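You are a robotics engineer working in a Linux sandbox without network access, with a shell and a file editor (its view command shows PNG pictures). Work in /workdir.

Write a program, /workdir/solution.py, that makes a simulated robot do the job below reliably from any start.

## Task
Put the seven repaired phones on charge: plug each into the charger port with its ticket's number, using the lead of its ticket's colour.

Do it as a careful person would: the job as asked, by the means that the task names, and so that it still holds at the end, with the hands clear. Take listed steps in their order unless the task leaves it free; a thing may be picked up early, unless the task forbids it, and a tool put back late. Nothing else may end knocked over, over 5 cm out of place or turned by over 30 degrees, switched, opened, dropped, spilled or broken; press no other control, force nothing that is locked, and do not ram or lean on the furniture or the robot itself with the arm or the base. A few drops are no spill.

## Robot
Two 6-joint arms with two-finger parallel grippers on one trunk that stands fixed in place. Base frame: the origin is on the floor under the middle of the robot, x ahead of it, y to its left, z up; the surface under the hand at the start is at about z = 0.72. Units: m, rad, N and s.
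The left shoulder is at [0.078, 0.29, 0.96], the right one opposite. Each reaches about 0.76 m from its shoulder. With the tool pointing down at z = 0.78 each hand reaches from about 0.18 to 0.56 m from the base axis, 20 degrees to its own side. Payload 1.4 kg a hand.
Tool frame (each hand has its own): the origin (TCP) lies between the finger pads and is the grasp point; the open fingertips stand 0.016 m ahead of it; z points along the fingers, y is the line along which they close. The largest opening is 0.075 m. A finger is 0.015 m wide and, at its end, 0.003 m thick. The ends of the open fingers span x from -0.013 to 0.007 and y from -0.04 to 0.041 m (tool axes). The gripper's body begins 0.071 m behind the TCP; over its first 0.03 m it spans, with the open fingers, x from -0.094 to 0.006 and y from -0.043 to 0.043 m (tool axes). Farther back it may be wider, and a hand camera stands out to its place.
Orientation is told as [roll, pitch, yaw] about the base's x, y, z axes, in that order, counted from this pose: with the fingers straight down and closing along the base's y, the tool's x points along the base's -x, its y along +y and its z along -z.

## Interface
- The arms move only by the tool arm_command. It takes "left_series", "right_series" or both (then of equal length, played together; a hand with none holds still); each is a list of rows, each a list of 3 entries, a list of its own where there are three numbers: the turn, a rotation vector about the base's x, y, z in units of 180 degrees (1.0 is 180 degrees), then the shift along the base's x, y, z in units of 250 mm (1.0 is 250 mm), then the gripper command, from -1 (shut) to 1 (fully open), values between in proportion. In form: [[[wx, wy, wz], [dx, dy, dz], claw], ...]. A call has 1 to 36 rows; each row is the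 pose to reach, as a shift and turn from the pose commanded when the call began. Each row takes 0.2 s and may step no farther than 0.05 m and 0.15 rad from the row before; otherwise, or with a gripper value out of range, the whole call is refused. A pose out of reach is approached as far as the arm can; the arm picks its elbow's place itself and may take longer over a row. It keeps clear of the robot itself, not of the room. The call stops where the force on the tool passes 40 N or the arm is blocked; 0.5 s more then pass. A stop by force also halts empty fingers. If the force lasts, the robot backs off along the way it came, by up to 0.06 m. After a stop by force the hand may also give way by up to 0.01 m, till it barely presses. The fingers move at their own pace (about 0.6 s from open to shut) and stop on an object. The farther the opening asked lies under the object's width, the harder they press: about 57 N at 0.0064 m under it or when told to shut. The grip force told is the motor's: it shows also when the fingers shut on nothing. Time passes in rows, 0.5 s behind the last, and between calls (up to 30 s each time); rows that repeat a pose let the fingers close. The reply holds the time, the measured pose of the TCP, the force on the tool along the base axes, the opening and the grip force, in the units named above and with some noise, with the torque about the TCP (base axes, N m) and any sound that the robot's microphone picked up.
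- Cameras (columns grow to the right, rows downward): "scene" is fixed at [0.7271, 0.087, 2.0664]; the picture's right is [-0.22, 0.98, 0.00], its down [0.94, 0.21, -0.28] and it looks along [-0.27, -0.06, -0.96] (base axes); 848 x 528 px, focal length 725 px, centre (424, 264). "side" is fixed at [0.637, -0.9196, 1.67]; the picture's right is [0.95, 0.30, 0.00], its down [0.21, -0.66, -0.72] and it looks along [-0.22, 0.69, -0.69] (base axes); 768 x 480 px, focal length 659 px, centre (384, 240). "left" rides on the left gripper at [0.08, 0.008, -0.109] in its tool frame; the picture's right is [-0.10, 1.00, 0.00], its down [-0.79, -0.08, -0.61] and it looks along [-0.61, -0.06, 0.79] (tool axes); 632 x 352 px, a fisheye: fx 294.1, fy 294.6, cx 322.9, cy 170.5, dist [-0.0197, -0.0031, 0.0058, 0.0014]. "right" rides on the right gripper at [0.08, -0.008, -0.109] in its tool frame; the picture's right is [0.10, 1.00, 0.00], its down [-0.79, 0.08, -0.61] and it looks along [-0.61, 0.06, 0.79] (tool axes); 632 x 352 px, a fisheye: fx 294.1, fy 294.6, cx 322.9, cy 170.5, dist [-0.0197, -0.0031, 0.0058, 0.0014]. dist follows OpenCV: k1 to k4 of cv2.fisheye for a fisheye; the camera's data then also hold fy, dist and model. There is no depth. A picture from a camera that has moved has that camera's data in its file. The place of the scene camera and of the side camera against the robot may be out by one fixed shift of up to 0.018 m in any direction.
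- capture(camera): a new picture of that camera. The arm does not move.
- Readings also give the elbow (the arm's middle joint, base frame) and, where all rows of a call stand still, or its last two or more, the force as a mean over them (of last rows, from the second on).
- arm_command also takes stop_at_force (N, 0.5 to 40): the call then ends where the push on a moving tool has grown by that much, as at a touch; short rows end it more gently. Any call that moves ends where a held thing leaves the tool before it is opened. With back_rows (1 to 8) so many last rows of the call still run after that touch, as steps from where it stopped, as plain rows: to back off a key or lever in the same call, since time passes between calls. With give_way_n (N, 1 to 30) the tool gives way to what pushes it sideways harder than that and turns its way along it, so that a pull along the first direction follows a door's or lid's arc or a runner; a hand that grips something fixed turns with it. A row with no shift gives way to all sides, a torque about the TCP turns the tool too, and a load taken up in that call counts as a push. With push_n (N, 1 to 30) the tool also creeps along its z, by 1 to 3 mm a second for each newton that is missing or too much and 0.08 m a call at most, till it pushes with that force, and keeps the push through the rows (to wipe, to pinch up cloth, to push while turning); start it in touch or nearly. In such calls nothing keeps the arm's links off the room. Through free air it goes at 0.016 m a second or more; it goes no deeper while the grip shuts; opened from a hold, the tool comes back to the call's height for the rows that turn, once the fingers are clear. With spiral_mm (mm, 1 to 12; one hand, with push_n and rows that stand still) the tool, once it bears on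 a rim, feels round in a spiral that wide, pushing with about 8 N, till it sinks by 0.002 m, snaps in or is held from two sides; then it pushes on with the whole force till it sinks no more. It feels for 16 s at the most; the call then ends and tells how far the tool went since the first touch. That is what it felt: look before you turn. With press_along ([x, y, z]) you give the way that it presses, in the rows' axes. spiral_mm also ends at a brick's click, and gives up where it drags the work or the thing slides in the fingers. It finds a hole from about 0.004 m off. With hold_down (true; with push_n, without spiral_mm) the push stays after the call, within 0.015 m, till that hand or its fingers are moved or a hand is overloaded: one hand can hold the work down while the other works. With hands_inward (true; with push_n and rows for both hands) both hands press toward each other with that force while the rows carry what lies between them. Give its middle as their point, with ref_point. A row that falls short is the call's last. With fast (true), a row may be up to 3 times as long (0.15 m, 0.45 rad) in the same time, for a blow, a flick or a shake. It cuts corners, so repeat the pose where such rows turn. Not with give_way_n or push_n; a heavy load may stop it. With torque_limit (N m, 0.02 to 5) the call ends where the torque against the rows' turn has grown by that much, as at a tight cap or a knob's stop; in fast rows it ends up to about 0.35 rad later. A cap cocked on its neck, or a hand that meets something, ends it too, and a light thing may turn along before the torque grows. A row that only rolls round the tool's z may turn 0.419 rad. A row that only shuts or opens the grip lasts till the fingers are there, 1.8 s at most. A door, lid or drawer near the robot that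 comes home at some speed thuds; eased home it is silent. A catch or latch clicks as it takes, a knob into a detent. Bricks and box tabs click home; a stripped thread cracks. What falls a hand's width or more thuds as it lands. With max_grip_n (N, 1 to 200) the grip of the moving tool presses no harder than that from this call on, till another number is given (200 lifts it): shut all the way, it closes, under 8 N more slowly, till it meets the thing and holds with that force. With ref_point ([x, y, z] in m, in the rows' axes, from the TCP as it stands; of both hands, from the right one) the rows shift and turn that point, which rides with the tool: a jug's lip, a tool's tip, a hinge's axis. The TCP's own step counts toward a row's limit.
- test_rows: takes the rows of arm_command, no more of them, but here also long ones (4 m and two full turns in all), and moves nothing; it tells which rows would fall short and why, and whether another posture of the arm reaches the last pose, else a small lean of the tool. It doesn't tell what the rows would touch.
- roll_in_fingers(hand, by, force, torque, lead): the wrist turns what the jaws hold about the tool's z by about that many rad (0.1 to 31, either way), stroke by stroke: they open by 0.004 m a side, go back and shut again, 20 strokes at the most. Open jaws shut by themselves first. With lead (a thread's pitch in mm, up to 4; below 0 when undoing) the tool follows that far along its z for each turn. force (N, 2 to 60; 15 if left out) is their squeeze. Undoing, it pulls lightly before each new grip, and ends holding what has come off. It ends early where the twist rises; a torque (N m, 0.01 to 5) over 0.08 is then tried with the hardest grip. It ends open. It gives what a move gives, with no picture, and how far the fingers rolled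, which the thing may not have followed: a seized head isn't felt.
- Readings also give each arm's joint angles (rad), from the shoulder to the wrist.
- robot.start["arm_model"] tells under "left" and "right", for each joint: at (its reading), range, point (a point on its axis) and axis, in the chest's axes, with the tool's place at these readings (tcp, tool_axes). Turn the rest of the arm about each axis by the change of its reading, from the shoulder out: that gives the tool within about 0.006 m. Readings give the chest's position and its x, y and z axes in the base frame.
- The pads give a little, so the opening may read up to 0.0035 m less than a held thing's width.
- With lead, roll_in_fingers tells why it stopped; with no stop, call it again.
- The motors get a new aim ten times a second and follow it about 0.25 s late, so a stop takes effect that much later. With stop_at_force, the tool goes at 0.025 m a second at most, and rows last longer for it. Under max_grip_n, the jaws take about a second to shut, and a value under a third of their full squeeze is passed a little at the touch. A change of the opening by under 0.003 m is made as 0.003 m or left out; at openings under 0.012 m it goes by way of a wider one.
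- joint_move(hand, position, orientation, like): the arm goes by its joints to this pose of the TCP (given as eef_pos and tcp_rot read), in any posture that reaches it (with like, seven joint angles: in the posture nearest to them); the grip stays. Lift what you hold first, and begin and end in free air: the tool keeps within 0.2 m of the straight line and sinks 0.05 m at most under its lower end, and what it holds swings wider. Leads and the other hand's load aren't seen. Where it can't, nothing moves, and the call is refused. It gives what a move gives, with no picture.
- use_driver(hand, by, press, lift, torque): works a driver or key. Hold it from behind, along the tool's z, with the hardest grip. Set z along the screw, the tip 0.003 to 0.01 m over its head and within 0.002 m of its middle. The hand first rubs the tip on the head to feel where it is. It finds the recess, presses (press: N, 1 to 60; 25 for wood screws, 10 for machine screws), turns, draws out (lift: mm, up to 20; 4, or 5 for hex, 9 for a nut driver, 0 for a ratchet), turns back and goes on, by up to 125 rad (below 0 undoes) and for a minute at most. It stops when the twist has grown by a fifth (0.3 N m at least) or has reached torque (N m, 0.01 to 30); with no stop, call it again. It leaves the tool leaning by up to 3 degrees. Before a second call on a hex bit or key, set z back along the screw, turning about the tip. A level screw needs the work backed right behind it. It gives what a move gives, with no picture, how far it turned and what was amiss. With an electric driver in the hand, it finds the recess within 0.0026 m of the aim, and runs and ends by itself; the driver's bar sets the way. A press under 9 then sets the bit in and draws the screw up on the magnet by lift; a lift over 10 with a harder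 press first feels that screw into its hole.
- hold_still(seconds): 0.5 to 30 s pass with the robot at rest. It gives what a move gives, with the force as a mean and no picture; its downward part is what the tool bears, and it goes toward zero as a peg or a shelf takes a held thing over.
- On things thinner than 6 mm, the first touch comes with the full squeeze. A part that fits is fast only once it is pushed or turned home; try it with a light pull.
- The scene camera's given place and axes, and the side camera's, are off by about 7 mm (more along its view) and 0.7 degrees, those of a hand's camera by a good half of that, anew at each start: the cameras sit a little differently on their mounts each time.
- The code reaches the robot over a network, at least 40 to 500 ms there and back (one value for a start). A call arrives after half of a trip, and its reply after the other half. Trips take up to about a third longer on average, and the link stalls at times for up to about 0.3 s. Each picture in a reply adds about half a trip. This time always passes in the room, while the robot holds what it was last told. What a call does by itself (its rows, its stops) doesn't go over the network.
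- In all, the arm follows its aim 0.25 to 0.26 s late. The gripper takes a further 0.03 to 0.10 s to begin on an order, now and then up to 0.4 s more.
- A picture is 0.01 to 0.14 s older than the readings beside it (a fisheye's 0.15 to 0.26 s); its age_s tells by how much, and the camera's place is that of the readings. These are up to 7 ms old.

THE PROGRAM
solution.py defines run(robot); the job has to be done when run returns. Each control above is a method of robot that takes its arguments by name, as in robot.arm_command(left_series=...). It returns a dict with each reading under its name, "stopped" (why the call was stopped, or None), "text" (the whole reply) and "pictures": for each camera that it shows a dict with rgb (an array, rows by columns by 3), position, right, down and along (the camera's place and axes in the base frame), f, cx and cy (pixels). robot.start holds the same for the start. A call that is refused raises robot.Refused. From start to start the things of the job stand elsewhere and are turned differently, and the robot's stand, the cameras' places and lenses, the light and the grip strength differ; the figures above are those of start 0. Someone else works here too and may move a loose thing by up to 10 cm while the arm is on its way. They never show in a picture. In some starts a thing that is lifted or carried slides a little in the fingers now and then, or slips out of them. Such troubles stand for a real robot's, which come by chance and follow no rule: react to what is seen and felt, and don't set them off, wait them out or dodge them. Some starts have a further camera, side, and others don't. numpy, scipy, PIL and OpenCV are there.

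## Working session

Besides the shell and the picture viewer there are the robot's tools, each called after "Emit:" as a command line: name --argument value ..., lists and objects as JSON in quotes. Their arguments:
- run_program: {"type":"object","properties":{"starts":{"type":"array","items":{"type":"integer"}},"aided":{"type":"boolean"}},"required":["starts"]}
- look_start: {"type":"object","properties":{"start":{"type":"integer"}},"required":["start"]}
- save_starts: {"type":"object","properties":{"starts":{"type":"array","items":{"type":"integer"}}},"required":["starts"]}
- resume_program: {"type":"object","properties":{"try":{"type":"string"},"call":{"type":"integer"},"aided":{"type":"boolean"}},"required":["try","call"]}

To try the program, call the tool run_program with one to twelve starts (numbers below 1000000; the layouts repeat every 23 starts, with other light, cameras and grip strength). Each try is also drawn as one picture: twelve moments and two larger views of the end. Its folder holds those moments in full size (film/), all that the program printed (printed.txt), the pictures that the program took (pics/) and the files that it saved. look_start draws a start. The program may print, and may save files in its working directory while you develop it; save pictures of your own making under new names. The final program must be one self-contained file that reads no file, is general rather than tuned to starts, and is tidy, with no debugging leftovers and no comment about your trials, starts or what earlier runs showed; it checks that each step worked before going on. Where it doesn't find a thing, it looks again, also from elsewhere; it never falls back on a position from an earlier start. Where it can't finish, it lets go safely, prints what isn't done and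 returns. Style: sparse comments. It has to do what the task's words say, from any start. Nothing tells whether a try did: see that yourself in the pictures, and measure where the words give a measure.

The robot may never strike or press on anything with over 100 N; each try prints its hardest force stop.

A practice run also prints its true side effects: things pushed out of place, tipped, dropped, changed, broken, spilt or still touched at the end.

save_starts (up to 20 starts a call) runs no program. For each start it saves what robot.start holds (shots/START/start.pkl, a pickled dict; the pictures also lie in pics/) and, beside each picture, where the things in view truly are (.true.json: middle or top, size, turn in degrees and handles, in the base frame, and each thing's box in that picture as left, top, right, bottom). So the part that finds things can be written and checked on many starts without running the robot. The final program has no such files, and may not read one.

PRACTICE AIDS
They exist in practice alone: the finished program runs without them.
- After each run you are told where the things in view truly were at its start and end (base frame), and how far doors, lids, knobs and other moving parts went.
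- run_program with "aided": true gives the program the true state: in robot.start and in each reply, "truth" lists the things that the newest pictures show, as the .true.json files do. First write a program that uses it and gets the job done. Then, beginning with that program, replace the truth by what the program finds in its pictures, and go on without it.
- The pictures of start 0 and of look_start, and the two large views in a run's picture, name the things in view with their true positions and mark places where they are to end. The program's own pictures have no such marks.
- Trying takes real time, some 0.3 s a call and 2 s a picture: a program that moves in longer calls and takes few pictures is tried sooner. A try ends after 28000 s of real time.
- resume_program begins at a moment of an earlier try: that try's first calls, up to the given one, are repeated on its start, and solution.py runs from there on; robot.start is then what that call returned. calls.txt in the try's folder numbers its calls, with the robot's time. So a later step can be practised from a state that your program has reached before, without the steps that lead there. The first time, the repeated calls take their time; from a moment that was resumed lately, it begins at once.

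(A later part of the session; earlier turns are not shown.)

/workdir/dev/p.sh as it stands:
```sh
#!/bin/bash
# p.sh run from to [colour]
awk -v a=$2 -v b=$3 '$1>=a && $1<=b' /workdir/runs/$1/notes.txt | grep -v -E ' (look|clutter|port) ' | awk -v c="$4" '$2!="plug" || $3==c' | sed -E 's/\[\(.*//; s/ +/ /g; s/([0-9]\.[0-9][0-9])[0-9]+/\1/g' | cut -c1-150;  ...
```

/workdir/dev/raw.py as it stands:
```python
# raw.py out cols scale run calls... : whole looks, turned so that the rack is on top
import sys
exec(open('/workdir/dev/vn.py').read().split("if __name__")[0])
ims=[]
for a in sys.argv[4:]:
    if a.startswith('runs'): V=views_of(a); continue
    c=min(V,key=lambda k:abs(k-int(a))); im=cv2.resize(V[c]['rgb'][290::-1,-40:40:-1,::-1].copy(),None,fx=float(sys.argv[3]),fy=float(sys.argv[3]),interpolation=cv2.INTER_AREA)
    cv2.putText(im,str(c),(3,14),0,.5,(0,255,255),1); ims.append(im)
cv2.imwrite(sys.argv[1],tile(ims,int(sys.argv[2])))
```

Emit:
run_program --starts '[69,70,72,73,74,75,76,77,78,82,83,87]'

```text
start 69: the program ran to its end; ended at 1886 s after 800 calls; force stops 0; side effects: none; picture: runs/029_start69/film.png
truly, at the start (base frame, m): green lead middle [0.288, 0.076, 0.723]; wide green plug middle [0.422, 0.114, 0.724], turned -84.0 degrees; narrow green plug middle [0.404, 0.071, 0.723], turned -79.0 degrees; red lead middle [0.22, 0.374, 0.722]; wide red plug middle [0.358, 0.35, 0.724], turned -112.0 degrees; narrow red plug middle [0.318, 0.309, 0.724], turned -98.0 degrees; white lead middle [0.3, -0.048, 0.723]; wide white plug middle [0.419, -0.081, 0.724], turned -115.0 degrees; narrow white plug middle [0.407, -0.126, 0.723], turned -119.0 degrees; purple lead middle [0.265, -0.359, 0.722]; wide purple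 plug middle [0.383, -0.308, 0.724], turned -77.0 degrees; narrow purple plug middle [0.394, -0.355, 0.723], turned -77.0 degrees; yellow lead middle [0.309, -0.175, 0.722]; wide yellow plug middle [0.438, -0.183, 0.724], turned -104.0 degrees; narrow yellow plug middle [0.426, -0.229, 0.723], turned -104.0 degrees; blue lead middle [0.286, 0.268, 0.723]
truly, at the end (base frame, m): green lead middle [0.289, 0.339, 0.741]; wide green plug middle [0.362, 0.384, 0.728], turned 154.0 degrees; narrow green plug middle [0.402, 0.328, 0.727], turned 94.0 degrees; red lead middle [0.396, 0.109, 0.749]; wide red plug middle [0.479, -0.035, 0.753], turned -90.0 degrees; narrow red plug middle [0.479, 0.258, 0.746], turned -90.0 degrees; white lead middle [0.379, 0.085, 0.734]; wide white plug middle [0.479, -0.007, 0.753], turned -90.0 degrees; narrow white plug middle [0.479, 0.176, 0.746], turned -90.0 degrees; purple lead middle [0.379, 0.001, 0.735]; wide purple plug middle [0.478, -0.091, 0.753], turned -91.0 degrees; narrow purple plug middle [0.479, 0.094, 0.746], turned -90.0 degrees; yellow lead middle [0.356, -0.146, 0.732]; wide yellow plug middle [0.478, -0.063, 0.753], turned -90.0 degrees; narrow yellow plug middle [0.479, -0.22, 0.746], turned -90.0 degrees; blue lead middle [0.356, -0.229, 0.733]
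call cap
real 1991 s

start 70: the program ran to its end; ended at 1142 s after 479 calls; force stops 1, the hardest at 40 N; side effects: none; picture: runs/029_start70/film.png
truly, at the start (base frame, m): green lead middle [0.2, 0.175, 0.722]; wide green plug middle [0.321, 0.22, 0.724], turned -80.0 degrees; narrow green plug middle [0.327, 0.178, 0.724], turned -74.0 degrees; red lead middle [0.153, 0.412, 0.721]; wide red plug middle [0.277, 0.448, 0.724], turned -84.0 degrees; narrow red plug middle [0.281, 0.4, 0.723], turned -84.0 degrees; white lead middle [0.224, -0.042, 0.722]; wide white plug middle [0.351, -0.021, 0.724], turned -91.0 degrees; narrow white plug middle [0.35, -0.069, 0.723], turned -91.0 degrees; purple lead middle [0.186, -0.318, 0.722]; wide purple plug middle [0.284, -0.235, 0.724], turned -61.0 degrees; narrow purple plug middle [0.308, -0.277, 0.723], turned -61.0 degrees; yellow lead middle [0.242, -0.166, 0.722]; wide yellow plug middle [0.371, -0.168, 0.724], turned -102.0 degrees; narrow yellow plug middle [0.361, -0.215, 0.723], turned -102.0 degrees; blue lead middle [0.256, 0.3, 0.722]
truly, at the end (base frame, m): green lead middle [0.343, 0.28, 0.746]; wide green plug middle [0.429, 0.121, 0.753], turned -90.0 degrees; narrow green plug middle [0.429, 0.44, 0.746], turned -90.0 degrees; red lead middle [0.346, 0.211, 0.748]; wide red plug middle [0.428, 0.065, 0.753], turned -90.0 degrees; narrow red plug middle [0.429, 0.358, 0.746], turned -90.0 degrees; white lead middle [0.329, 0.186, 0.734]; wide white plug middle [0.428, 0.093, 0.753], turned -91.0 degrees; narrow white plug middle [0.429, 0.276, 0.746], turned -90.0 degrees; purple lead middle [0.329, 0.1, 0.735]; wide purple plug middle [0.428, 0.009,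 0.753], turned -90.0 degrees; narrow purple plug middle [0.429, 0.194, 0.746], turned -90.0 degrees; yellow lead middle [0.305, -0.046, 0.732]; wide yellow plug middle [0.428, 0.037, 0.753], turned -90.0 degrees; narrow yellow plug middle [0.429, -0.12, 0.746], turned -90.0 degrees; blue lead middle [0.306, -0.13, 0.733]
real 1249 s

start 72: the program ran to its end; ended at 1619 s after 699 calls; force stops 1, the hardest at 40 N; side effects: none; picture: runs/029_start72/film.png
truly, at the start (base frame, m): green lead middle [0.246, 0.122, 0.724]; wide green plug middle [0.379, 0.13, 0.724], turned -88.0 degrees; narrow green plug middle [0.365, 0.086, 0.723], turned -98.0 degrees; red lead middle [0.196, 0.37, 0.722]; wide red plug middle [0.323, 0.343, 0.724], turned -113.0 degrees; narrow red plug middle [0.304, 0.299, 0.723], turned -113.0 degrees; white lead middle [0.211, -0.098, 0.723]; wide white plug middle [0.343, -0.079, 0.724], turned -90.0 degrees; narrow white plug middle [0.332, -0.125, 0.723], turned -96.0 degrees; purple lead middle [0.263, -0.416, 0.722]; wide purple plug middle [0.385, -0.373, 0.724], turned -81.0 degrees; narrow purple plug middle [0.392, -0.421, 0.723], turned -81.0 degrees; yellow lead middle [0.21, -0.186, 0.723]; wide yellow plug middle [0.337, -0.19, 0.724], turned -100.0 degrees; narrow yellow plug middle [0.329, -0.237, 0.723], turned -100.0 degrees; blue lead middle [0.256, 0.146, 0.723]
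truly, at the end (base frame, m): green lead middle [0.33, 0.18, 0.735]; wide green plug middle [0.429, 0.021, 0.753], turned 90.0 degrees; narrow green plug middle [0.428, 0.34, 0.746], turned 90.0 degrees; red lead middle [0.345, 0.109, 0.748]; wide red plug middle [0.429, -0.035, 0.753], turned -90.0 degrees; narrow red plug middle [0.429, 0.258, 0.746], turned -89.0 degrees; white lead middle [0.329, 0.086, 0.734]; wide white plug middle [0.428, -0.007, 0.753], turned -91.0 degrees; narrow white plug middle [0.429, 0.176, 0.746], turned -90.0 degrees; purple lead middle [0.329, 0.0, 0.734]; wide purple plug middle [0.428, -0.091, 0.753], turned -90.0 degrees; narrow purple plug middle [0.429, 0.094, 0.746], turned -90.0 degrees; yellow lead middle [0.306, -0.145, 0.731]; wide yellow plug middle [0.428, -0.063, 0.753], turned -90.0 degrees; narrow yellow plug middle [0.429, -0.22, 0.746], turned -90.0 degrees; blue lead middle [0.327, -0.229, 0.734]
real 1764 s

start 73: the program ran to its end; ended at 958 s after 409 calls; force stops 0; side effects: none; picture: runs/029_start73/film.png
truly, at the start (base frame, m): green lead middle [0.277, 0.012, 0.722]; wide green plug middle [0.395, 0.063, 0.724], turned -78.0 degrees; narrow green plug middle [0.406, 0.016, 0.723], turned -78.0 degrees; red lead middle [0.326, 0.251, 0.722]; wide red plug middle [0.424, 0.335, 0.724], turned -60.0 degrees; narrow red plug middle [0.448, 0.293, 0.723], turned -60.0 degrees; white lead middle [0.269, -0.229, 0.723]; wide white plug middle [0.395, -0.17, 0.724], turned -76.0 degrees; narrow white plug middle [0.388, -0.228, 0.724], turned -71.0 degrees; purple lead middle [0.291, -0.456, 0.722]; wide purple plug middle [0.415, -0.421, 0.724], turned -85.0 degrees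; narrow purple plug middle [0.42, -0.468, 0.723], turned -85.0 degrees; yellow lead middle [0.315, -0.306, 0.723]; wide yellow plug middle [0.436, -0.266, 0.724], turned -80.0 degrees; narrow yellow plug middle [0.445, -0.314, 0.723], turned -83.0 degrees; blue lead middle [0.287, 0.127, 0.722]
truly, at the end (base frame, m): green lead middle [0.393, 0.131, 0.747]; wide green plug middle [0.478, -0.029, 0.754], turned -90.0 degrees; narrow green plug middle [0.478, 0.29, 0.746], turned -90.0 degrees; red lead middle [0.396, 0.06, 0.748]; wide red plug middle [0.479, -0.085, 0.753], turned -90.0 degrees; narrow red plug middle [0.479, 0.208, 0.746], turned -90.0 degrees; white lead middle [0.379, 0.035, 0.734]; wide white plug middle [0.478, -0.057, 0.753], turned -90.0 degrees; narrow white plug middle [0.479, 0.127, 0.746], turned -90.0 degrees; purple lead middle [0.379, -0.05, 0.735]; wide purple plug middle [0.478, -0.141, 0.753], turned -90.0 degrees; narrow purple plug middle [0.479, 0.044, 0.746], turned -90.0 degrees; yellow lead middle [0.356, -0.196, 0.732]; wide yellow plug middle [0.478, -0.113, 0.753], turned -90.0 degrees; narrow yellow plug middle [0.479, -0.27, 0.746], turned -90.0 degrees; blue lead middle [0.356, -0.28, 0.733]
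real 1083 s

start 74: the program ran to its end; ended at 1250 s after 491 calls; force stops 0; side effects: none; picture: runs/029_start74/film.png
truly, at the start (base frame, m): green lead middle [0.233, 0.157, 0.722]; wide green plug middle [0.354, 0.2, 0.724], turned -81.0 degrees; narrow green plug middle [0.362, 0.153, 0.723], turned -81.0 degrees; red lead middle [0.233, 0.454, 0.722]; wide red plug middle [0.361, 0.446, 0.724], turned -104.0 degrees; narrow red plug middle [0.35, 0.4, 0.723], turned -104.0 degrees; white lead middle [0.278, -0.059, 0.722]; wide white plug middle [0.387, 0.011, 0.724], turned -68.0 degrees; narrow white plug middle [0.405, -0.033, 0.723], turned -68.0 degrees; purple lead middle [0.294, -0.245, 0.723]; wide purple plug middle [0.416, -0.207, 0.724], turned -84.0 degrees; narrow purple plug middle [0.424, -0.255, 0.723], turned -84.0 degrees; yellow lead middle [0.274, -0.161, 0.723]; wide yellow plug middle [0.394, -0.098, 0.724], turned -72.0 degrees; narrow yellow plug middle [0.397, -0.149, 0.723], turned -73.0 degrees; blue lead middle [0.31, 0.309, 0.722]
truly, at the end (base frame, m): green lead middle [0.393, 0.28, 0.746]; wide green plug middle [0.479, 0.121, 0.753], turned -90.0 degrees; narrow green plug middle [0.479, 0.44, 0.746], turned -90.0 degrees; red lead middle [0.396, 0.21, 0.747]; wide red plug middle [0.479, 0.065, 0.753], turned -90.0 degrees; narrow red plug middle [0.479, 0.358, 0.746], turned -90.0 degrees; white lead middle [0.379, 0.185, 0.734]; wide white plug middle [0.479, 0.093, 0.753], turned -90.0 degrees; narrow white plug middle [0.479, 0.276, 0.746], turned -90.0 degrees; purple lead middle [0.379, 0.099, 0.735]; wide purple plug middle [0.478, 0.009, 0.753], turned -90.0 degrees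; narrow purple plug middle [0.479, 0.194, 0.746], turned -90.0 degrees; yellow lead middle [0.373, -0.04, 0.734]; wide yellow plug middle [0.478, 0.037, 0.753], turned 90.0 degrees; narrow yellow plug middle [0.479, -0.12, 0.746], turned 90.0 degrees; blue lead middle [0.356, -0.129, 0.732]
real 1310 s

start 75: the program ran to its end; ended at 1677 s after 715 calls; force stops 1, the hardest at 40 N; side effects: none; picture: runs/029_start75/film.png
truly, at the start (base frame, m): green lead middle [0.331, -0.053, 0.722]; wide green plug middle [0.438, 0.018, 0.724], turned -65.0 degrees; narrow green plug middle [0.454, -0.019, 0.723], turned -73.0 degrees; red lead middle [0.351, 0.241, 0.723]; wide red plug middle [0.475, 0.271, 0.724], turned -89.0 degrees; narrow red plug middle [0.481, 0.222, 0.724], turned -90.0 degrees; white lead middle [0.3, -0.245, 0.723]; wide white plug middle [0.427, -0.206, 0.724], turned -81.0 degrees; narrow white plug middle [0.424, -0.25, 0.723], turned -84.0 degrees; purple lead middle [0.336, -0.487, 0.722]; wide purple plug middle [0.45, -0.425, 0.724], turned -72.0 degrees; narrow purple plug middle [0.464, -0.471, 0.723], turned -72.0 degrees; yellow lead middle [0.359, -0.317, 0.723]; wide yellow plug middle [0.488, -0.322, 0.724], turned -104.0 degrees; narrow yellow plug middle [0.478, -0.369, 0.723], turned -104.0 degrees; blue lead middle [0.38, 0.216, 0.724]
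truly, at the end (base frame, m): green lead middle [0.44, 0.083, 0.745]; wide green plug middle [0.528, -0.079, 0.754], turned -90.0 degrees; narrow green plug middle [0.529, 0.24, 0.746], turned -90.0 degrees; red lead middle [0.435, 0.013, 0.748]; wide red plug middle [0.528, -0.135, 0.753], turned -90.0 degrees; narrow red plug middle [0.529, 0.158, 0.746], turned -90.0 degrees; white lead middle [0.429, -0.015, 0.733]; wide white plug middle [0.528, -0.107, 0.753], turned -90.0 degrees; narrow white plug middle [0.529, 0.076, 0.746], turned -90.0 degrees; purple lead middle [0.432, -0.101, 0.733]; wide purple plug middle [0.528, -0.191, 0.753], turned -90.0 degrees; narrow purple plug middle [0.529, -0.006, 0.746], turned -90.0 degrees; yellow lead middle [0.423, -0.241, 0.733]; wide yellow plug middle [0.528, -0.163, 0.753], turned 90.0 degrees; narrow yellow plug middle [0.529, -0.32, 0.746], turned 90.0 degrees; blue lead middle [0.406, -0.332, 0.732]
real 1744 s

start 76: the program ran to its end; ended at 1638 s after 677 calls; force stops 0; side effects: none; picture: runs/029_start76/film.png
truly, at the start (base frame, m): green lead middle [0.36, 0.05, 0.722]; wide green plug middle [0.482, 0.093, 0.724], turned -82.0 degrees; narrow green plug middle [0.49, 0.045, 0.723], turned -82.0 degrees; red lead middle [0.358, 0.295, 0.722]; wide red plug middle [0.485, 0.277, 0.724], turned -109.0 degrees; narrow red plug middle [0.47, 0.232, 0.723], turned -109.0 degrees; white lead middle [0.376, -0.251, 0.724]; wide white plug middle [0.473, -0.166, 0.724], turned -57.0 degrees; narrow white plug middle [0.498, -0.207, 0.723], turned -58.0 degrees; purple lead middle [0.369, -0.386, 0.724]; wide purple plug middle [0.485, -0.434, 0.724], turned -123.0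 degrees; narrow purple plug middle [0.464, -0.478, 0.723], turned -121.0 degrees; yellow lead middle [0.344, -0.365, 0.724]; wide yellow plug middle [0.458, -0.309, 0.724], turned -78.0 degrees; narrow yellow plug middle [0.475, -0.354, 0.724], turned -77.0 degrees; blue lead middle [0.294, 0.13, 0.722]
truly, at the end (base frame, m): green lead middle [0.444, 0.13, 0.746]; wide green plug middle [0.529, -0.029, 0.753], turned -90.0 degrees; narrow green plug middle [0.529, 0.29, 0.746], turned -90.0 degrees; red lead middle [0.45, 0.063, 0.744]; wide red plug middle [0.528, -0.085, 0.754], turned -91.0 degrees; narrow red plug middle [0.529, 0.208, 0.746], turned -90.0 degrees; white lead middle [0.43, 0.038, 0.733]; wide white plug middle [0.528, -0.057, 0.753], turned -90.0 degrees; narrow white plug middle [0.529, 0.126, 0.746], turned -90.0 degrees; purple lead middle [0.429, -0.053, 0.733]; wide purple plug middle [0.528, -0.141, 0.753], turned -90.0 degrees; narrow purple plug middle [0.528, 0.043, 0.746], turned -90.0 degrees; yellow lead middle [0.405, -0.196, 0.732]; wide yellow plug middle [0.528, -0.113, 0.753], turned -90.0 degrees; narrow yellow plug middle [0.529, -0.27, 0.746], turned -90.0 degrees; blue lead middle [0.406, -0.28, 0.733]
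real 1697 s

start 77: the program ran to its end; ended at 961 s after 398 calls; force stops 0; side effects: none; picture: runs/029_start77/film.png
truly, at the start (base frame, m): green lead middle [0.288, 0.057, 0.723]; wide green plug middle [0.383, 0.138, 0.724], turned -69.0 degrees; narrow green plug middle [0.414, 0.097, 0.724], turned -60.0 degrees; red lead middle [0.279, 0.42, 0.722]; wide red plug middle [0.406, 0.397, 0.724], turned -111.0 degrees; narrow red plug middle [0.389, 0.352, 0.723], turned -111.0 degrees; white lead middle [0.344, -0.088, 0.722]; wide white plug middle [0.469, -0.059, 0.724], turned -88.0 degrees; narrow white plug middle [0.471, -0.107, 0.723], turned -88.0 degrees; purple lead middle [0.336, -0.37, 0.722]; wide purple plug middle [0.446, -0.302, 0.724], turned -69.0 degrees; narrow purple plug middle [0.463, -0.347, 0.723], turned -69.0 degrees; yellow lead middle [0.348, -0.236, 0.722]; wide yellow plug middle [0.449, -0.156, 0.724], turned -62.0 degrees; narrow yellow plug middle [0.471, -0.198, 0.723], turned -62.0 degrees; blue lead middle [0.331, 0.278, 0.722]
truly, at the end (base frame, m): green lead middle [0.444, 0.23, 0.746]; wide green plug middle [0.529, 0.071, 0.753], turned -90.0 degrees; narrow green plug middle [0.529, 0.39, 0.746], turned -90.0 degrees; red lead middle [0.446, 0.16, 0.748]; wide red plug middle [0.529, 0.015, 0.753], turned -90.0 degrees; narrow red plug middle [0.529, 0.308, 0.746], turned -90.0 degrees; white lead middle [0.429, 0.135, 0.734]; wide white plug middle [0.528, 0.043, 0.753], turned -90.0 degrees; narrow white plug middle [0.529, 0.226, 0.746], turned -90.0 degrees; purple lead middle [0.429, 0.05, 0.735]; wide purple plug middle [0.528, -0.041, 0.753], turned -90.0 degrees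; narrow purple plug middle [0.529, 0.144, 0.746], turned -90.0 degrees; yellow lead middle [0.406, -0.096, 0.732]; wide yellow plug middle [0.528, -0.013, 0.753], turned -90.0 degrees; narrow yellow plug middle [0.529, -0.17, 0.746], turned -90.0 degrees; blue lead middle [0.406, -0.18, 0.733]
real 1117 s

start 78: the program ran to its end; ended at 1718 s after 744 calls; force stops 0; side effects: none; picture: runs/029_start78/film.png
truly, at the start (base frame, m): green lead middle [0.234, 0.104, 0.723]; wide green plug middle [0.342, 0.154, 0.725], turned -90.0 degrees; narrow green plug middle [0.371, 0.108, 0.724], turned -76.0 degrees; red lead middle [0.185, 0.407, 0.722]; wide red plug middle [0.314, 0.407, 0.724], turned -101.0 degrees; narrow red plug middle [0.305, 0.359, 0.723], turned -101.0 degrees; white lead middle [0.255, -0.158, 0.722]; wide white plug middle [0.361, -0.085, 0.724], turned -67.0 degrees; narrow white plug middle [0.38, -0.129, 0.723], turned -67.0 degrees; purple lead middle [0.253, -0.28, 0.723]; wide purple plug middle [0.379, -0.251, 0.724], turned -86.0 degrees; narrow purple plug middle [0.38, -0.299, 0.723], turned -90.0 degrees; yellow lead middle [0.239, -0.227, 0.724]; wide yellow plug middle [0.364, -0.174, 0.724], turned -72.0 degrees; narrow yellow plug middle [0.361, -0.222, 0.723], turned -81.0 degrees; blue lead middle [0.24, 0.183, 0.723]
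truly, at the end (base frame, m): green lead middle [0.33, 0.231, 0.735]; wide green plug middle [0.429, 0.071, 0.753], turned 90.0 degrees; narrow green plug middle [0.429, 0.39, 0.746], turned 90.0 degrees; red lead middle [0.344, 0.159, 0.749]; wide red plug middle [0.428, 0.015, 0.753], turned -90.0 degrees; narrow red plug middle [0.429, 0.307, 0.747], turned -89.0 degrees; white lead middle [0.329, 0.135, 0.734]; wide white plug middle [0.428, 0.043, 0.753], turned -90.0 degrees; narrow white plug middle [0.429, 0.226, 0.746], turned -90.0 degrees; purple lead middle [0.33, 0.049, 0.735]; wide purple plug middle [0.428, -0.041, 0.753], turned -91.0 degrees; narrow purple plug middle [0.429, 0.144, 0.746], turned -90.0 degrees; yellow lead middle [0.306, -0.096, 0.732]; wide yellow plug middle [0.428, -0.013, 0.753], turned -90.0 degrees; narrow yellow plug middle [0.429, -0.17, 0.746], turned -90.0 degrees; blue lead middle [0.306, -0.179, 0.732]
real 1790 s

start 82: the program ran to its end; ended at 1247 s after 508 calls; force stops 0; side effects: none; picture: runs/029_start82/film.png
truly, at the start (base frame, m): green lead middle [0.327, 0.081, 0.723]; wide green plug middle [0.439, 0.148, 0.724], turned -74.0 degrees; narrow green plug middle [0.453, 0.102, 0.723], turned -73.0 degrees; red lead middle [0.284, 0.26, 0.722]; wide red plug middle [0.386, 0.338, 0.724], turned -63.0 degrees; narrow red plug middle [0.408, 0.296, 0.723], turned -63.0 degrees; white lead middle [0.367, -0.148, 0.722]; wide white plug middle [0.49, -0.108, 0.724], turned -83.0 degrees; narrow white plug middle [0.496, -0.156, 0.723], turned -83.0 degrees; purple lead middle [0.328, -0.293, 0.723]; wide purple plug middle [0.454, -0.321, 0.724], turned -110.0 degrees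; narrow purple plug middle [0.436, -0.364, 0.723], turned -114.0 degrees; yellow lead middle [0.372, -0.252, 0.723]; wide yellow plug middle [0.494, -0.206, 0.724], turned -80.0 degrees; narrow yellow plug middle [0.499, -0.251, 0.723], turned -84.0 degrees; blue lead middle [0.371, 0.276, 0.724]
truly, at the end (base frame, m): green lead middle [0.443, 0.18, 0.745]; wide green plug middle [0.528, 0.021, 0.752], turned -90.0 degrees; narrow green plug middle [0.529, 0.34, 0.746], turned -90.0 degrees; red lead middle [0.446, 0.111, 0.747]; wide red plug middle [0.529, -0.035, 0.753], turned -90.0 degrees; narrow red plug middle [0.529, 0.258, 0.746], turned -90.0 degrees; white lead middle [0.429, 0.085, 0.734]; wide white plug middle [0.528, -0.007, 0.753], turned -90.0 degrees; narrow white plug middle [0.529, 0.176, 0.746], turned -90.0 degrees; purple lead middle [0.429, 0.004, 0.736]; wide purple plug middle [0.528, -0.091, 0.753], turned -91.0 degrees; narrow purple plug middle [0.529, 0.094, 0.746], turned -90.0 degrees; yellow lead middle [0.424, -0.138, 0.733]; wide yellow plug middle [0.528, -0.063, 0.753], turned 90.0 degrees; narrow yellow plug middle [0.529, -0.22, 0.746], turned 90.0 degrees; blue lead middle [0.408, -0.222, 0.732]
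real 1346 s

start 83: the program ran to its end; ended at 1575 s after 658 calls; force stops 1, the hardest at 40 N; side effects: none; picture: runs/029_start83/film.png
truly, at the start (base frame, m): green lead middle [0.352, 0.051, 0.722]; wide green plug middle [0.48, 0.046, 0.724], turned -103.0 degrees; narrow green plug middle [0.472, -0.001, 0.723], turned -103.0 degrees; red lead middle [0.377, 0.259, 0.722]; wide red plug middle [0.497, 0.213, 0.724], turned -122.0 degrees; narrow red plug middle [0.472, 0.172, 0.723], turned -122.0 degrees; white lead middle [0.308, -0.184, 0.723]; wide white plug middle [0.415, -0.205, 0.724], turned -117.0 degrees; narrow white plug middle [0.439, -0.245, 0.723], turned -111.0 degrees; purple lead middle [0.357, -0.549, 0.722]; wide purple plug middle [0.455, -0.465, 0.724], turned -60.0 degrees; narrow purple plug middle [0.479, -0.507, 0.723], turned -60.0 degrees; yellow lead middle [0.331, -0.331, 0.722]; wide yellow plug middle [0.459, -0.311, 0.724], turned -92.0 degrees; narrow yellow plug middle [0.457, -0.359, 0.723], turned -92.0 degrees; blue lead middle [0.27, 0.125, 0.722]
truly, at the end (base frame, m): green lead middle [0.44, 0.083, 0.745]; wide green plug middle [0.528, -0.079, 0.754], turned -90.0 degrees; narrow green plug middle [0.529, 0.24, 0.746], turned -90.0 degrees; red lead middle [0.436, 0.012, 0.747]; wide red plug middle [0.528, -0.135, 0.753], turned -90.0 degrees; narrow red plug middle [0.528, 0.157, 0.746], turned -89.0 degrees; white lead middle [0.429, -0.011, 0.734]; wide white plug middle [0.528, -0.107, 0.753], turned -91.0 degrees; narrow white plug middle [0.529, 0.076, 0.746], turned -90.0 degrees; purple lead middle [0.431, -0.102, 0.733]; wide purple plug middle [0.528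, -0.191, 0.753], turned -90.0 degrees; narrow purple plug middle [0.529, -0.006, 0.746], turned -88.0 degrees; yellow lead middle [0.405, -0.246, 0.732]; wide yellow plug middle [0.528, -0.163, 0.753], turned -90.0 degrees; narrow yellow plug middle [0.529, -0.32, 0.746], turned -90.0 degrees; blue lead middle [0.405, -0.329, 0.733]
real 1729 s

start 87: the program ran to its end; ended at 1128 s after 471 calls; force stops 0; side effects: none; picture: runs/029_start87/film.png
truly, at the start (base frame, m): green lead middle [0.185, 0.019, 0.722]; wide green plug middle [0.311, -0.006, 0.724], turned -112.0 degrees; narrow green plug middle [0.294, -0.051, 0.723], turned -112.0 degrees; red lead middle [0.257, 0.251, 0.722]; wide red plug middle [0.386, 0.248, 0.724], turned -102.0 degrees; narrow red plug middle [0.376, 0.201, 0.723], turned -102.0 degrees; white lead middle [0.224, -0.29, 0.723]; wide white plug middle [0.343, -0.239, 0.724], turned -81.0 degrees; narrow white plug middle [0.352, -0.284, 0.723], turned -83.0 degrees; purple lead middle [0.217, -0.51, 0.722]; wide purple plug middle [0.332, -0.45, 0.724], turned -73.0 degrees; narrow purple plug middle [0.346, -0.496, 0.723], turned -73.0 degrees; yellow lead middle [0.23, -0.338, 0.723]; wide yellow plug middle [0.354, -0.349, 0.724], turned -105.0 degrees; narrow yellow plug middle [0.351, -0.387, 0.723], turned -104.0 degrees; blue lead middle [0.243, 0.149, 0.722]
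truly, at the end (base frame, m): green lead middle [0.346, 0.079, 0.747]; wide green plug middle [0.429, -0.079, 0.753], turned -90.0 degrees; narrow green plug middle [0.429, 0.24, 0.746], turned -90.0 degrees; red lead middle [0.332, 0.014, 0.748]; wide red plug middle [0.429, -0.135, 0.753], turned -90.0 degrees; narrow red plug middle [0.429, 0.158, 0.746], turned -90.0 degrees; white lead middle [0.308, -0.019, 0.734]; wide white plug middle [0.429, -0.107, 0.753], turned 90.0 degrees; narrow white plug middle [0.429, 0.076, 0.746], turned 90.0 degrees; purple lead middle [0.329, -0.101, 0.734]; wide purple plug middle [0.428, -0.191, 0.753], turned -90.0 degrees; narrow purple plug middle [0.429, -0.006, 0.746], turned -90.0 degrees; yellow lead middle [0.306, -0.246, 0.732]; wide yellow plug middle [0.428, -0.163, 0.753], turned -90.0 degrees; narrow yellow plug middle [0.429, -0.32, 0.746], turned -90.0 degrees; blue lead middle [0.306, -0.329, 0.733]
real 1267 s
```

```bash
cd /workdir; python3 dev/sm.py runs/029_*; ls runs/029_start70/film
```

```text
# runs/029_start69 | 26 O@-40m nrX!WAY | 32 O@-40m wr>-8,-38 DRAG-G | 78 B@17 nl>-8,15 DRAG-R | 121 R@34 nl[19].+ | 143 G@42!REACH | 146 G@42 wrX!ALONE | 154 W@26 nlX[29].+ | 182 G@42m!REACH | 185 P@4 nrX>-8,2 DRAG-G | 230 G@42!REACH | 232 G@42 wr wrX!WAY | 241 G@42 243:CABLE-Gn>-8,-29 | 263 Y@-14 nr[25].+ | 286 G@-6 nr nr>-8,-8 | 310 O@-30 nr[26].+ | 331 G@42 nl(unseen)(unseen)(unseen)(unseen).+ | 369 B@-22 nr[33].+ | 392 P@18 nl[17].+ | 414 Y wr.+ | 432 P wr.+ | 450 B wr.+ | 467 W wl.+ | 485 O wr.+ | 503 R wl.+ | 521 G wl wlEX>-8,44(tip) | 542 G wlEX<pop>>-8,44(tip) 579:UNSEATED-Gn | 579 G@42 nl nl[24].+ | 604 G wl wlX>-12,45(tip) | 624 G wl wlE!ALONE | 634 G wlX!ALONE | 642 G!no bare stretch of its cable was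 found | 646 G wl wl wl wl!UNCLEAR | 654 G wl wl wl!UNCLEAR | 662 G 664:CABLE-Gw>-8,41<pop> 696:UNSEATED-Gn | 696 G@42 nl nl(lost)(unseen)(unseen)(unseen)(unseen)!SLID>-8,38(lost) | 760 G@42 nl(unseen)(unseen)(unseen)(unseen)!SLID>-8,39(tip) END 796
# runs/029_start70 | 26 O@-40 nr>-8,-42 DRAG-G | 69 B@0 nl>-6,-2 | 93 R@34 nlL-10>-8,32 | 113 R@34 nl[33].+ | 134 G@42 nl[28].+ | 155 W@26 nl[27].+ | 178 P@-11 nrL12(lost)>-8,-13 | 205 P@18 nl[32].+ | 233 Y@-14 nr[28].+ | 255 O@-30 nr[18].+ | 276 B@-22 nr[49c][-45][-42c][34].+ | 309 Y wl.+ | 327 P wlL12>-8,19 | 344 P wl.+ | 361 B wr.+ | 379 W wlL12>-8,28 | 396 W wl.+ | 413 O wr(STOP419  the force on the tool passed ).+ | 431 R wl.+ | 449 G wl.+ END 478
# runs/029_start72 | 26 W@-24 nrL12>-8,-26 DRAG-Y | 69 Y@-14 nr[27].+ | 93 W@-3 nr(STOP99  the force on the tool passed )>-8,-5 | 115 O@-22 nr>-8,-24 | 139 B@8 nl>-8,6 DRAG-G | 181 R@34 nlL0>-8,32 | 202 R@34 nl[31].+ | 223 G@42 nl[61c][-22].+ | 250 W@26 nl[26].+ DRAG-B | 298 B@6 nl>-8,3 | 318 P@-5 nr>-8,-7 | 340 O@-30 nr[32].+ | 361 B@-22 nr[47c][-55][-27][-23].+ | 396 P@18 nl[41c][-63c][29].+ | 426 Y wr.+ | 444 P wrL12>-10,16 | 461 P wrL12>-11,16 | 477 P wrL12>-9,16 | 493 P wr.+ | 510 B wr wrX>-8,-24 | 529 B wr>-7,-25 | 547 B wr.+ | 564 W wlL12>-8,28 | 581 W wl.+ | 600 O wr.+ | 618 R wlL12X>-8,32 | 636 R wl.+ | 653 G wlL12>-8,36 | 669 G wl.+ END 698
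# runs/029_start73 | 26 P@-40 nr>-8,-42 | 45 O@-30 nr[18].+ | 69 B@3 nr>-8,1 | 94 R@34 nl[30].+ | 115 G@42 nl[29].+ | 139 W@19 nr>-8,17 DRAG-Y | 182 Y@-14 nr[23].+ | 205 W@26 nl[14][37].+ | 231 B@-22 nr[37].+ | 253 P@18 nr[17].+ | 275 Y wr.+ | 292 P wr.+ | 309 B wr.+ | 326 W wr.+ | 343 O wr.+ | 360 R wl.+ | 379 G wl.+ END 408
# runs/029_start74 | 26 O@-40 nl>-12,2 | 48 O@-40 nr>-8,-43 | 70 B@5 nl>-8,3 | 90 R@34 nl[21].+ | 111 G@42 nl[27].+ | 132 W@26 nl[22].+ | 159 P@-5 nr>-8,-8 DRAG-Y | 203 P@18 nl[30].+ | 231 Y@-14!REACH | 234 Y@-14 wr>-8,-11 | 253 O@-30 nr[9][17][24].+ | 282 Y@-14 nr[60c][-23].+ | 307 B@-22 nr[57c][-14].+ | 332 Y wl wr.+ | 353 P wl.+ | 371 B wr wr.+ | 391 W wl>-7,28 | 408 W wl.+ | 425 O wr.+ | 443 R wl.+ | 461 G wl.+ END 490
# runs/029_start75 | 26 P@-40 nr>-8,-42 | 45 O@-30 nr[23].+ | 68 W@5 nr>-8,3 DRAG-Y | 111 B@28 nl>-12,24 DRAG-R | 165 Y@-11 nr>-8,-13 DRAG-R | 222 B@-22 nr[33].+ DRAG-R | 281 R@34m nl!NOTFOUND | 293 R@34m wlX!WAY | 299 R@34 301:CABLE-Rn>-8,32 | 322 G@42 nl[29].+ | 347 R@34 nl[22].+ | 369 W@26 nr>-8,24 | 391 Y@-14 nr[62c].+ | 412 W@26 nl[20].+ | 434 P@18 nr[18].+ | 457 Y wr.+ | 474 P wr.+ | 491 B wr.+ | 508 W wr.+ | 525 O wr.+ | 542 R wl>-13,19 | 560 R wr wl>-13,19 | 580 R wr wl>-13,19 | 600 R wr wl>-6,16 | 620 R wrX!ALONE | 629 R wr.+ | 646 G wl>-6,17 | 664 G wr..(STOP684  the force on the tool passed )(astray)....+ END 714
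# runs/029_start76 | 28 P@-40 nr>-10,-42 DRAG-Y | 71 R@34 nl[18].+ | 93 G@42 nl[27].+ | 116 W@13 nr>-8,11 DRAG-Y | 161 Y@-14 nr nr nr nr!UNCLEAR | 185 Y@-14 wrX>-8,-11 | 206 O@-30 nr[44].+ | 232 Y@-14 nr[12].+ | 254 B@-22 nr[31].+ | 275 W@26 nl[16].+ | 297 P@18 nr[31]......+ | 330 Y wr..+ | 349 P wr.+ | 366 B wr.+ | 383 W wr wl>-9,15 | 403 W wr wrX!ALONE | 418 W wrX!ALONE | 426 W 429:CABLE-Ww>-8,25 | 443 W wr wl>-12,15 | 464 W wr wr.+ | 485 O wr>-8,-28 | 501 O wr.+ | 519 R wl>-13,10 | 537 R wr wl>-13,10 | 557 R wr wl>-8,15 | 577 R wrX!ALONE | 586 R wr wl>-13,11 | 605 R wr wl>-8,3 | 625 R wr.+ | 644 G wl.+ END 676
# runs/029_start77 | 26 O@-40 nr>-8,-42 | 48 B@4 nl>-8,2 | 69 R@34 nl[24].+ | 90 G@42 nl[30].+ | 113 W@26 nl[24].+ | 140 P@-6 nr>-8,-8 | 164 P@18 nl[33].+ | 192 Y@-14 nr[15][30].+ | 218 O@-30 nr[19]..+ | 240 B@-22 nr[39].+ | 261 Y wr.+ | 278 P wl.+ | 296 B wr.+ | 314 W wl.+ | 332 O wr.+ | 350 R wl.+ | 368 G wl.+ END 397
# runs/029_start78 | 26 O@-40 nr>-8,-42 DRAG-G | 69 R@34 nl(STOP73  row 1 (row 1)!the left arm was stopped on its way | 73 R@34 wl>-8,36 | 92 R@34 nl[28].+ | 115 G@42m nrX!WAY | 122 G@42m wlX!WAY | 129 G@42m 132:CABLE-Gn>-7,-2 DRAG-Y | 172 B@20 nl<thud>>-8,18 DRAG-G | 217 G@42 nl[58c][-23].+ | 245 B@13 nl>-8,11 | 264 W@26 nr>-8,-4 DRAG-Y | 308 W@26 nl[24].+ | 330 P@-2 nr>-8,-4(STOP351  row 13 (row 13) DRAG-O | 374 Y@-14!REACH | 376 Y@-14 wr>-8,-11 DRAG-O | 419 O@-30 nr[119][36c][-27].+ | 450 B@-22 nr[30].+ | 473 P@18 nl[30]..+ | 499 Y@-14 nr[46].+ | 520 Y wr.+ | 537 P wr(STOP540  row 1 (row 1)!the right arm was stopped on its way | 540 P wr(STOP541  row 1 (row 1)!the right arm was stopped on its way | 541 P 544:CABLE-Pw>-8,19 | 557 P wr.+ | 575 B wrL12>-8,-19 | 591 B wr.+ | 609 W wl>-8,27 | 626 W wl.+ | 643 O wrL0>-8,-36 | 660 O wr.+ | 677 R wl>-8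,32 | 695 R wl.+ | 712 G wl.+ END 743
# runs/029_start82 | 26 O@-40 nr>-8,-43 DRAG-G | 69 G@13 nl>-8,10 | 89 B@3 nl>-8,1 | 110 R@34 nl[26].+ | 131 G@42 nl[32].+ | 155 W@26 nr>-8,14 | 178 W@26 nl[16].+ | 200 P@15 nr>-8,13 DRAG-Y | 245 Y@-14 nr[58c][-24].+ | 270 O@-30 nr[13][25].+ | 295 B@-22 nr[34][11][14].+ | 327 P@18 nl[19].+ | 348 Y wr.+ | 366 P wr wl>-8,8 | 386 P wr.+ | 404 B wr.+ | 421 W wl.+ | 441 O wr.+ | 459 R wl.+ | 477 G wl.+ END 507
# runs/029_start83 | 26 W@-40 nr>-8,-43 DRAG-O | 71 R@34 nl[17].+ | 95 G@42 nl[11][26].+ DRAG-B | 143 W@15 nr>-8,13 | 165 P@-40 nr>-8,-42 | 184 O@-30 nr[37].+ | 210 Y@-14 nr[18].+ | 232 B@-22 nr[34].+ | 253 W@26 nl[13][25].+ | 279 P@18 nr[36].....+ | 306 Y wr.+ | 324 P wr.+ | 341 B wr....+ | 361 W wr.+ | 378 O wr.+ | 395 R wl>-6,16 | 413 R wrX!ALONE | 422 R wrX!ALONE | 430 R(STOP431  row 2 (row 2)(STOP432  row 12 (row 12) 433:CABLE-Rw(STOP434  row 1 (row 1)(STOP435  row 2 (row 2)!the left arm was stopped on its way | 435 R wrX!ALONE | 444 R wrX!ALONE | 452 R(STOP453  row 2 (row 2)(STOP454  row 12 (row 12) 455:CABLE-Rw(STOP456  row 1 (row 1)(STOP457  row 2 (row 2)!the left arm was stopped on its way | 457 R wl(STOP458  row 1 (row 1)(STOP459  row 2 (row 2)!the left arm was stopped on its way | 459 R wl(STOP460  row 1 (row 1)(STOP461  row 2 (row 2)!the left arm was stopped on its way | 461 R(STOP462  row 1 (row 1)(STOP463  row 2 (row 2) 464:CABLE-Rw>-8,33 | 478 R wl wlX>-7,36 | 498 R wl>-13,10 | 515 R wr wlX>-12,21 | 536 R wr wl>-13,11 | 556 R wr wl>-6,17 | 576 R wr.+ | 594 G wl>-6,17 | 612 G wr..(STOP632  the force on the tool passed )(astray)..+ END 657
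# runs/029_start87 | 26 P@-40 nr>-8,-42 | 45 O@-30 nr[37].+ | 66 Y@2 nr>-8,0 DRAG-W | 109 B@-10 nr>-7,-12 | 133 R@34 nl[27].+ | 154 G@42 nlL12>-8,40 | 173 G@42 nl[25].+ | 194 W@26 nr[44][36c][-37][-27].+ DRAG-B | 253 B@-22 nr[19].+ | 274 Y@-14 nr[42].+ | 295 P@18 nr[24].+ | 317 Y wr.+ | 334 P wr.+ | 351 B wr.+ | 368 W wr.+ | 385 O wr.+ | 402 R wl>-8,19 | 420 R wr.+ | 438 G wl.+ END 470
00_0s.png
01_39s.png
02_90s.png
03_116s.png
04_177s.png
05_258s.png
06_362s.png
07_516s.png
08_712s.png
09_836s.png
10_982s.png
11_1142s.png
```

```bash
cd /workdir; python3 - <<'E'
import cv2,glob
im=cv2.imread('runs/029_start70/film.png'); print(im.shape, cv2.imread(sorted(glob.glob('runs/029_start70/film/*'))[-1]).shape)
E
for s in 70 72 73 74 75 76 77 78 82 83 87; do awk '$2=="seat"' runs/029_start$s/notes.txt | tail -14 | sed -E 's/\[ *(-?[0-9.]+).*\]mm/\1/' | awk -v s=$s 'BEGIN{printf "%s ",s}{printf "%s%s %s/%.2f ", substr($3,1,1),substr($4,1,1),$5,$6}END{print ""}'; done; grep -h STOP runs/029_*/notes.txt | cut -c1-230 | awk '{k=$3$5$6$9$10$11} !(k in s){s[k]=1; print}' | head -14
```

```text
(1000, 1280, 3) (400, 640, 3)
70 on 1.5/0.04 bn 2.2/0.05 yn 1.6/0.05 bw 1./0.02 ow 0.5/0.04 pw 1.2/0.02 yw 0.3/0.03 rw 0.3/0.03 ww 0.7/0.06 gw 1./0.03 pn 2.2/0.03 wn 2.2/0.02 rn 1.3/0.03 gn 2./0.02 
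72 on 1.2/0.04 bn 1.1/0.04 yn 1.3/0.05 bw 0.5/0.02 ow -0.1/0.03 pw 0.6/0.02 yw -0./0.03 rw 0.2/0.02 ww 1.2/0.07 gw 0.8/0.03 pn 1.5/0.02 wn 1.4/0.02 rn 0.8/0.02 gn 1.5/0.02 
73 on 1.4/0.04 bn 1.9/0.04 yn 1.3/0.04 bw 0.4/0.03 ow 0./0.04 pw 0.5/0.03 yw 0./0.06 rw 0.1/0.03 ww 0.6/0.08 gw 0.7/0.07 pn 1.9/0.04 wn 1.1/0.04 rn 1.6/0.02 gn 1.6/0.02 
74 on 1.8/0.06 bn 2.5/0.06 yn 2.1/0.07 bw 1.4/0.02 ow 0.8/0.04 pw 1.3/0.02 yw 0.7/0.04 rw 0.7/0.03 ww 1.7/0.03 gw 1.2/0.02 pn 2.4/0.05 wn 2./0.02 rn 1.7/0.02 gn 2.3/0.02 
75 on 1.4/0.04 bn 2.6/0.06 yn 1.7/0.06 bw 0.9/0.02 ow 0.4/0.03 pw 0.8/0.02 yw -0.1/0.03 rw 0.3/0.02 ww 0.2/0.04 gw 1.3/0.05 pn 1.7/0.04 wn 1./0.02 rn 1./0.02 gn 1.4/0.02 
76 on 1.5/0.04 bn 2./0.04 yn 1.6/0.06 bw 0.6/0.01 ow 0.2/0.03 pw 0.5/0.02 yw -0./0.04 rw 0.3/0.05 ww 1./0.06 gw 0.9/0.02 pn 0.3/0.03 wn 0.3/0.05 rn 1.4/0.03 gn 2.1/0.04 
77 on 1.8/0.06 bn 2.8/0.06 yn 2./0.07 bw 1.4/0.03 ow 0.8/0.04 pw 1.2/0.02 yw 0.8/0.04 rw 1./0.02 ww 1.1/0.04 gw 1.4/0.04 pn 2.1/0.03 wn 1.2/0.02 rn 1.5/0.02 gn 2.2/0.02 
78 on 1.2/0.05 bn 2.1/0.04 yn 1.1/0.06 bw 0.6/0.01 ow 0.1/0.03 pw 0.7/0.02 yw 0.2/0.03 rw 0.2/0.02 ww 1.3/0.03 gw 0.6/0.03 pn 2.1/0.04 wn 1.8/0.06 rn 1.7/0.03 gn 1.7/0.03 
82 on 1.4/0.04 bn 2.2/0.04 yn 1.6/0.05 bw 0.6/0.03 ow 0.2/0.04 pw 0.7/0.02 yw 0.2/0.03 rw 0.4/0.02 ww 0.8/0.03 gw 0.3/0.02 pn 2.5/0.05 wn 0.9/0.04 rn 1.6/0.04 gn 2.3/0.03 
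83 on 1.5/0.06 bn 2.7/0.06 yn 1.9/0.07 bw 0.7/0.02 ow 0.5/0.04 pw 0.9/0.02 yw 0.3/0.05 rw 0.3/0.04 ww 0.4/0.07 gw 1.6/0.04 pn 2./0.03 wn 1.1/0.03 rn -0.1/0.08 gn 1.6/0.02 
87 on 1.5/0.04 bn 1.6/0.03 yn 1.2/0.04 bw 0.4/0.03 ow 0.1/0.05 pw 0.2/0.02 yw 0.1/0.03 rw -0./0.02 ww 0.9/0.05 gw 0.5/0.02 pn 1.5/0.02 wn 1.5/0.03 rn 1.8/0.04 gn 2.6/0.05 
419 STOP right stopped in row 6 (right hand): the force on the tool passed its limit at 40 N (the readings are from after the stop); the commanded pose is now the me []
73 STOP left None ["left hand out of reach, approached as far as the arm can: row 1 (row 1: the arm would meet the robot's body; short by 0.014 m and 0.0 rad)"]
351 STOP right None ["right hand out of reach, approached as far as the arm can: row 13 (row 13: the arm would meet the robot's body; short by 0.009 m and 0.0 rad)"]
431 STOP right None ['right hand out of reach, approached as far as the arm can: row 2 (row 2: joint 4 at its end (1 is at the shoulder); short by 0.032 m and 0.017 rad)']
432 STOP left None ['left hand out of reach, approached as far as the arm can: row 12 (row 12: the arm would meet the other arm; short by 0.023 m and 0.0 rad)']
```

View /workdir/runs/029_start83/film.png

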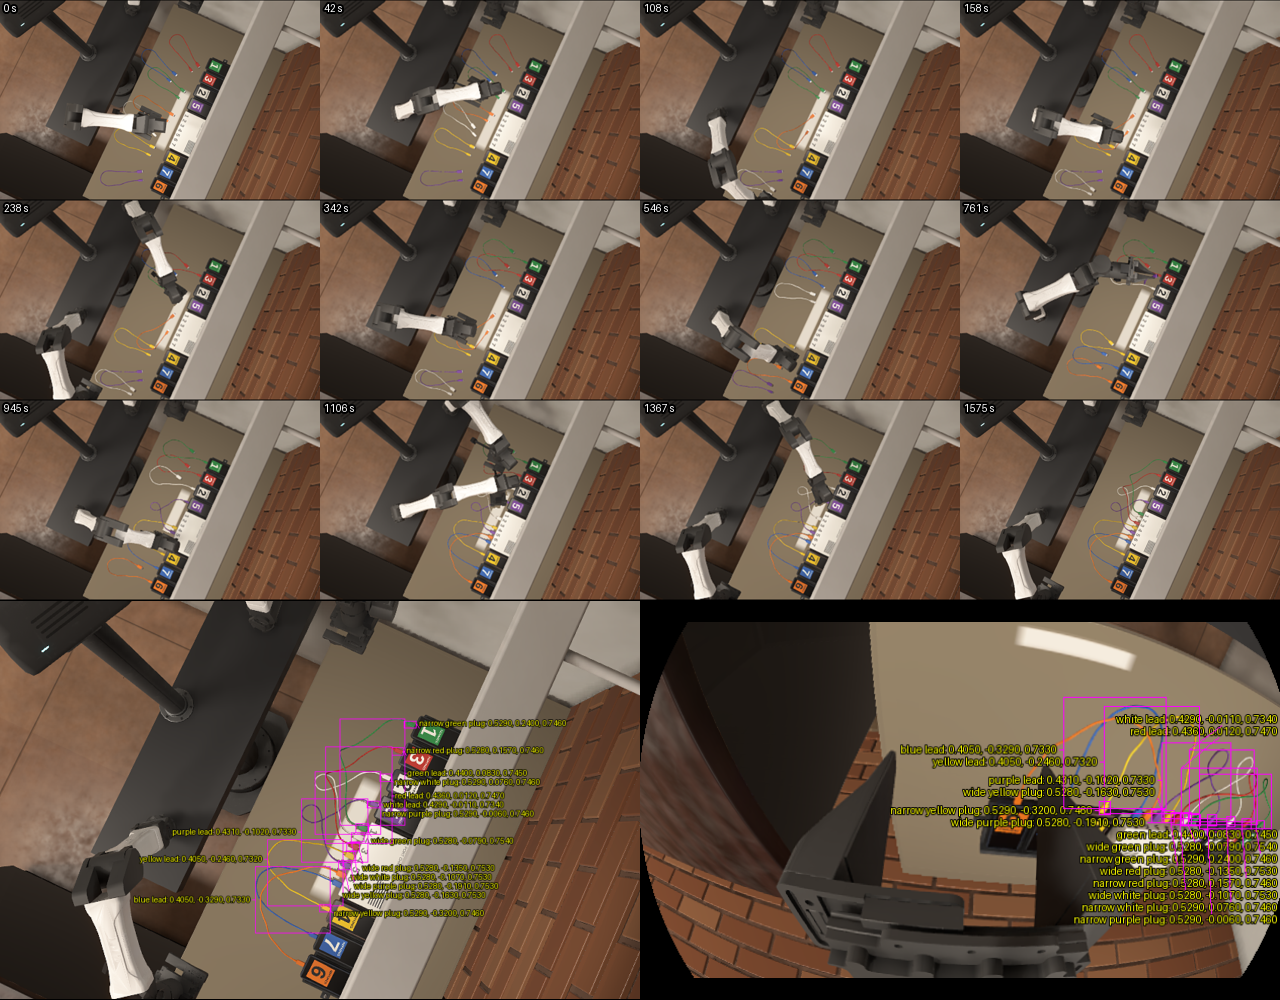

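```bash
cd /workdir; dev/p.sh 029_start69 331 369 green | head -24; dev/p.sh 029_start69 521 560 green; python3 dev/raw.py v/a.png 4 0.58 runs/029_start69 335 343 347 351 355 364 523 527 531 537 544 546 549 555 597 608
```

```text
331 #### turn green 0.42 0 
331 hand [-7.2 57.7 0.6]mm
331 == pick green narrow left 25 False True
334 plug green wide [-92.2 -24.5]mm 73.35 0.12 1 2
334 plug green narrow [-83.2 -84.4]mm -17.04 0.10 0.99 2
336 close 0.10 0.20 0.85 0 crossed 0
337 down [-7.33 -9.85 -0.69 -0.07 -3.32 1.35] F 0.4 sag (np.float64(1.7), np.float64(-2.8))
338 width 11
339 held -0.20 4.63 [-0.3 0.1 0. ]mm 0.28 0.42 1.54
345 unseen
349 unseen
353 unseen
357 unseen
359 hold 0.01 [ 0.4 -0. 0.6]mm 0.08 0.52 [ 0.1 -0. 0.1]mm pitch 2.42 0.06
360 near [-1.9 -0.1 1.8]mm
361 touch [2.2 0.2 1.2]mm
362 try [2.2 0. 0.6]mm [4.8 0.1 0.8]mm [ 0. -0. -1.9]mm
363 heard: snap
363 push 15 [8.6 1.1 0.8]mm
369 #### turn blue -0.21 0 
369 hand [-18.9 39.8 0.6]mm
369 == pick blue narrow right 25 False True

521 #### turn green None 0 {}
521 == pick green wide left 25 False True
523 plug green wide [-92. 440.6]mm 88.11 0.07 0.99 1
523 == pick green wide left 25 False True
525 plug green wide [-98.4 450.4]mm 92.09 0.43 1 1
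527 upright
527 close 0.13 0.59 1 22.3 crossed 33.53
529 down [ 14.67 -12.1 8.2 4.01 1.18 2.64] F 3.6 sag (np.float64(0.0), np.float64(1.4))
530 width 7.6
531 held 4.15 1.27 [0.5 4.2 0. ]mm 0.20 0.51 2.75
536 put [-85. 439.8]mm 0
538 tip -1
542 #### turn green None 0 {}
542 == pick green wide left 25 False True
544 plug green wide [-95.5 406.5]mm -4.92 0.38 0.99 1
546 upright
546 close 0.14 0.46 0.95 27.1 crossed 20.38
547 down [ 0.57 -17.19 -6.61 1.43 -0.03 0.46] F 4.4 sag (np.float64(1.1), np.float64(-2.0))
548 width 7.2
549 held 1.10 0.47 [4.2 0.2 0. ]mm 0.11 0.26 2.75
554 heard: pop
555 put [-85. 444.5]mm 0
557 tip 1
```

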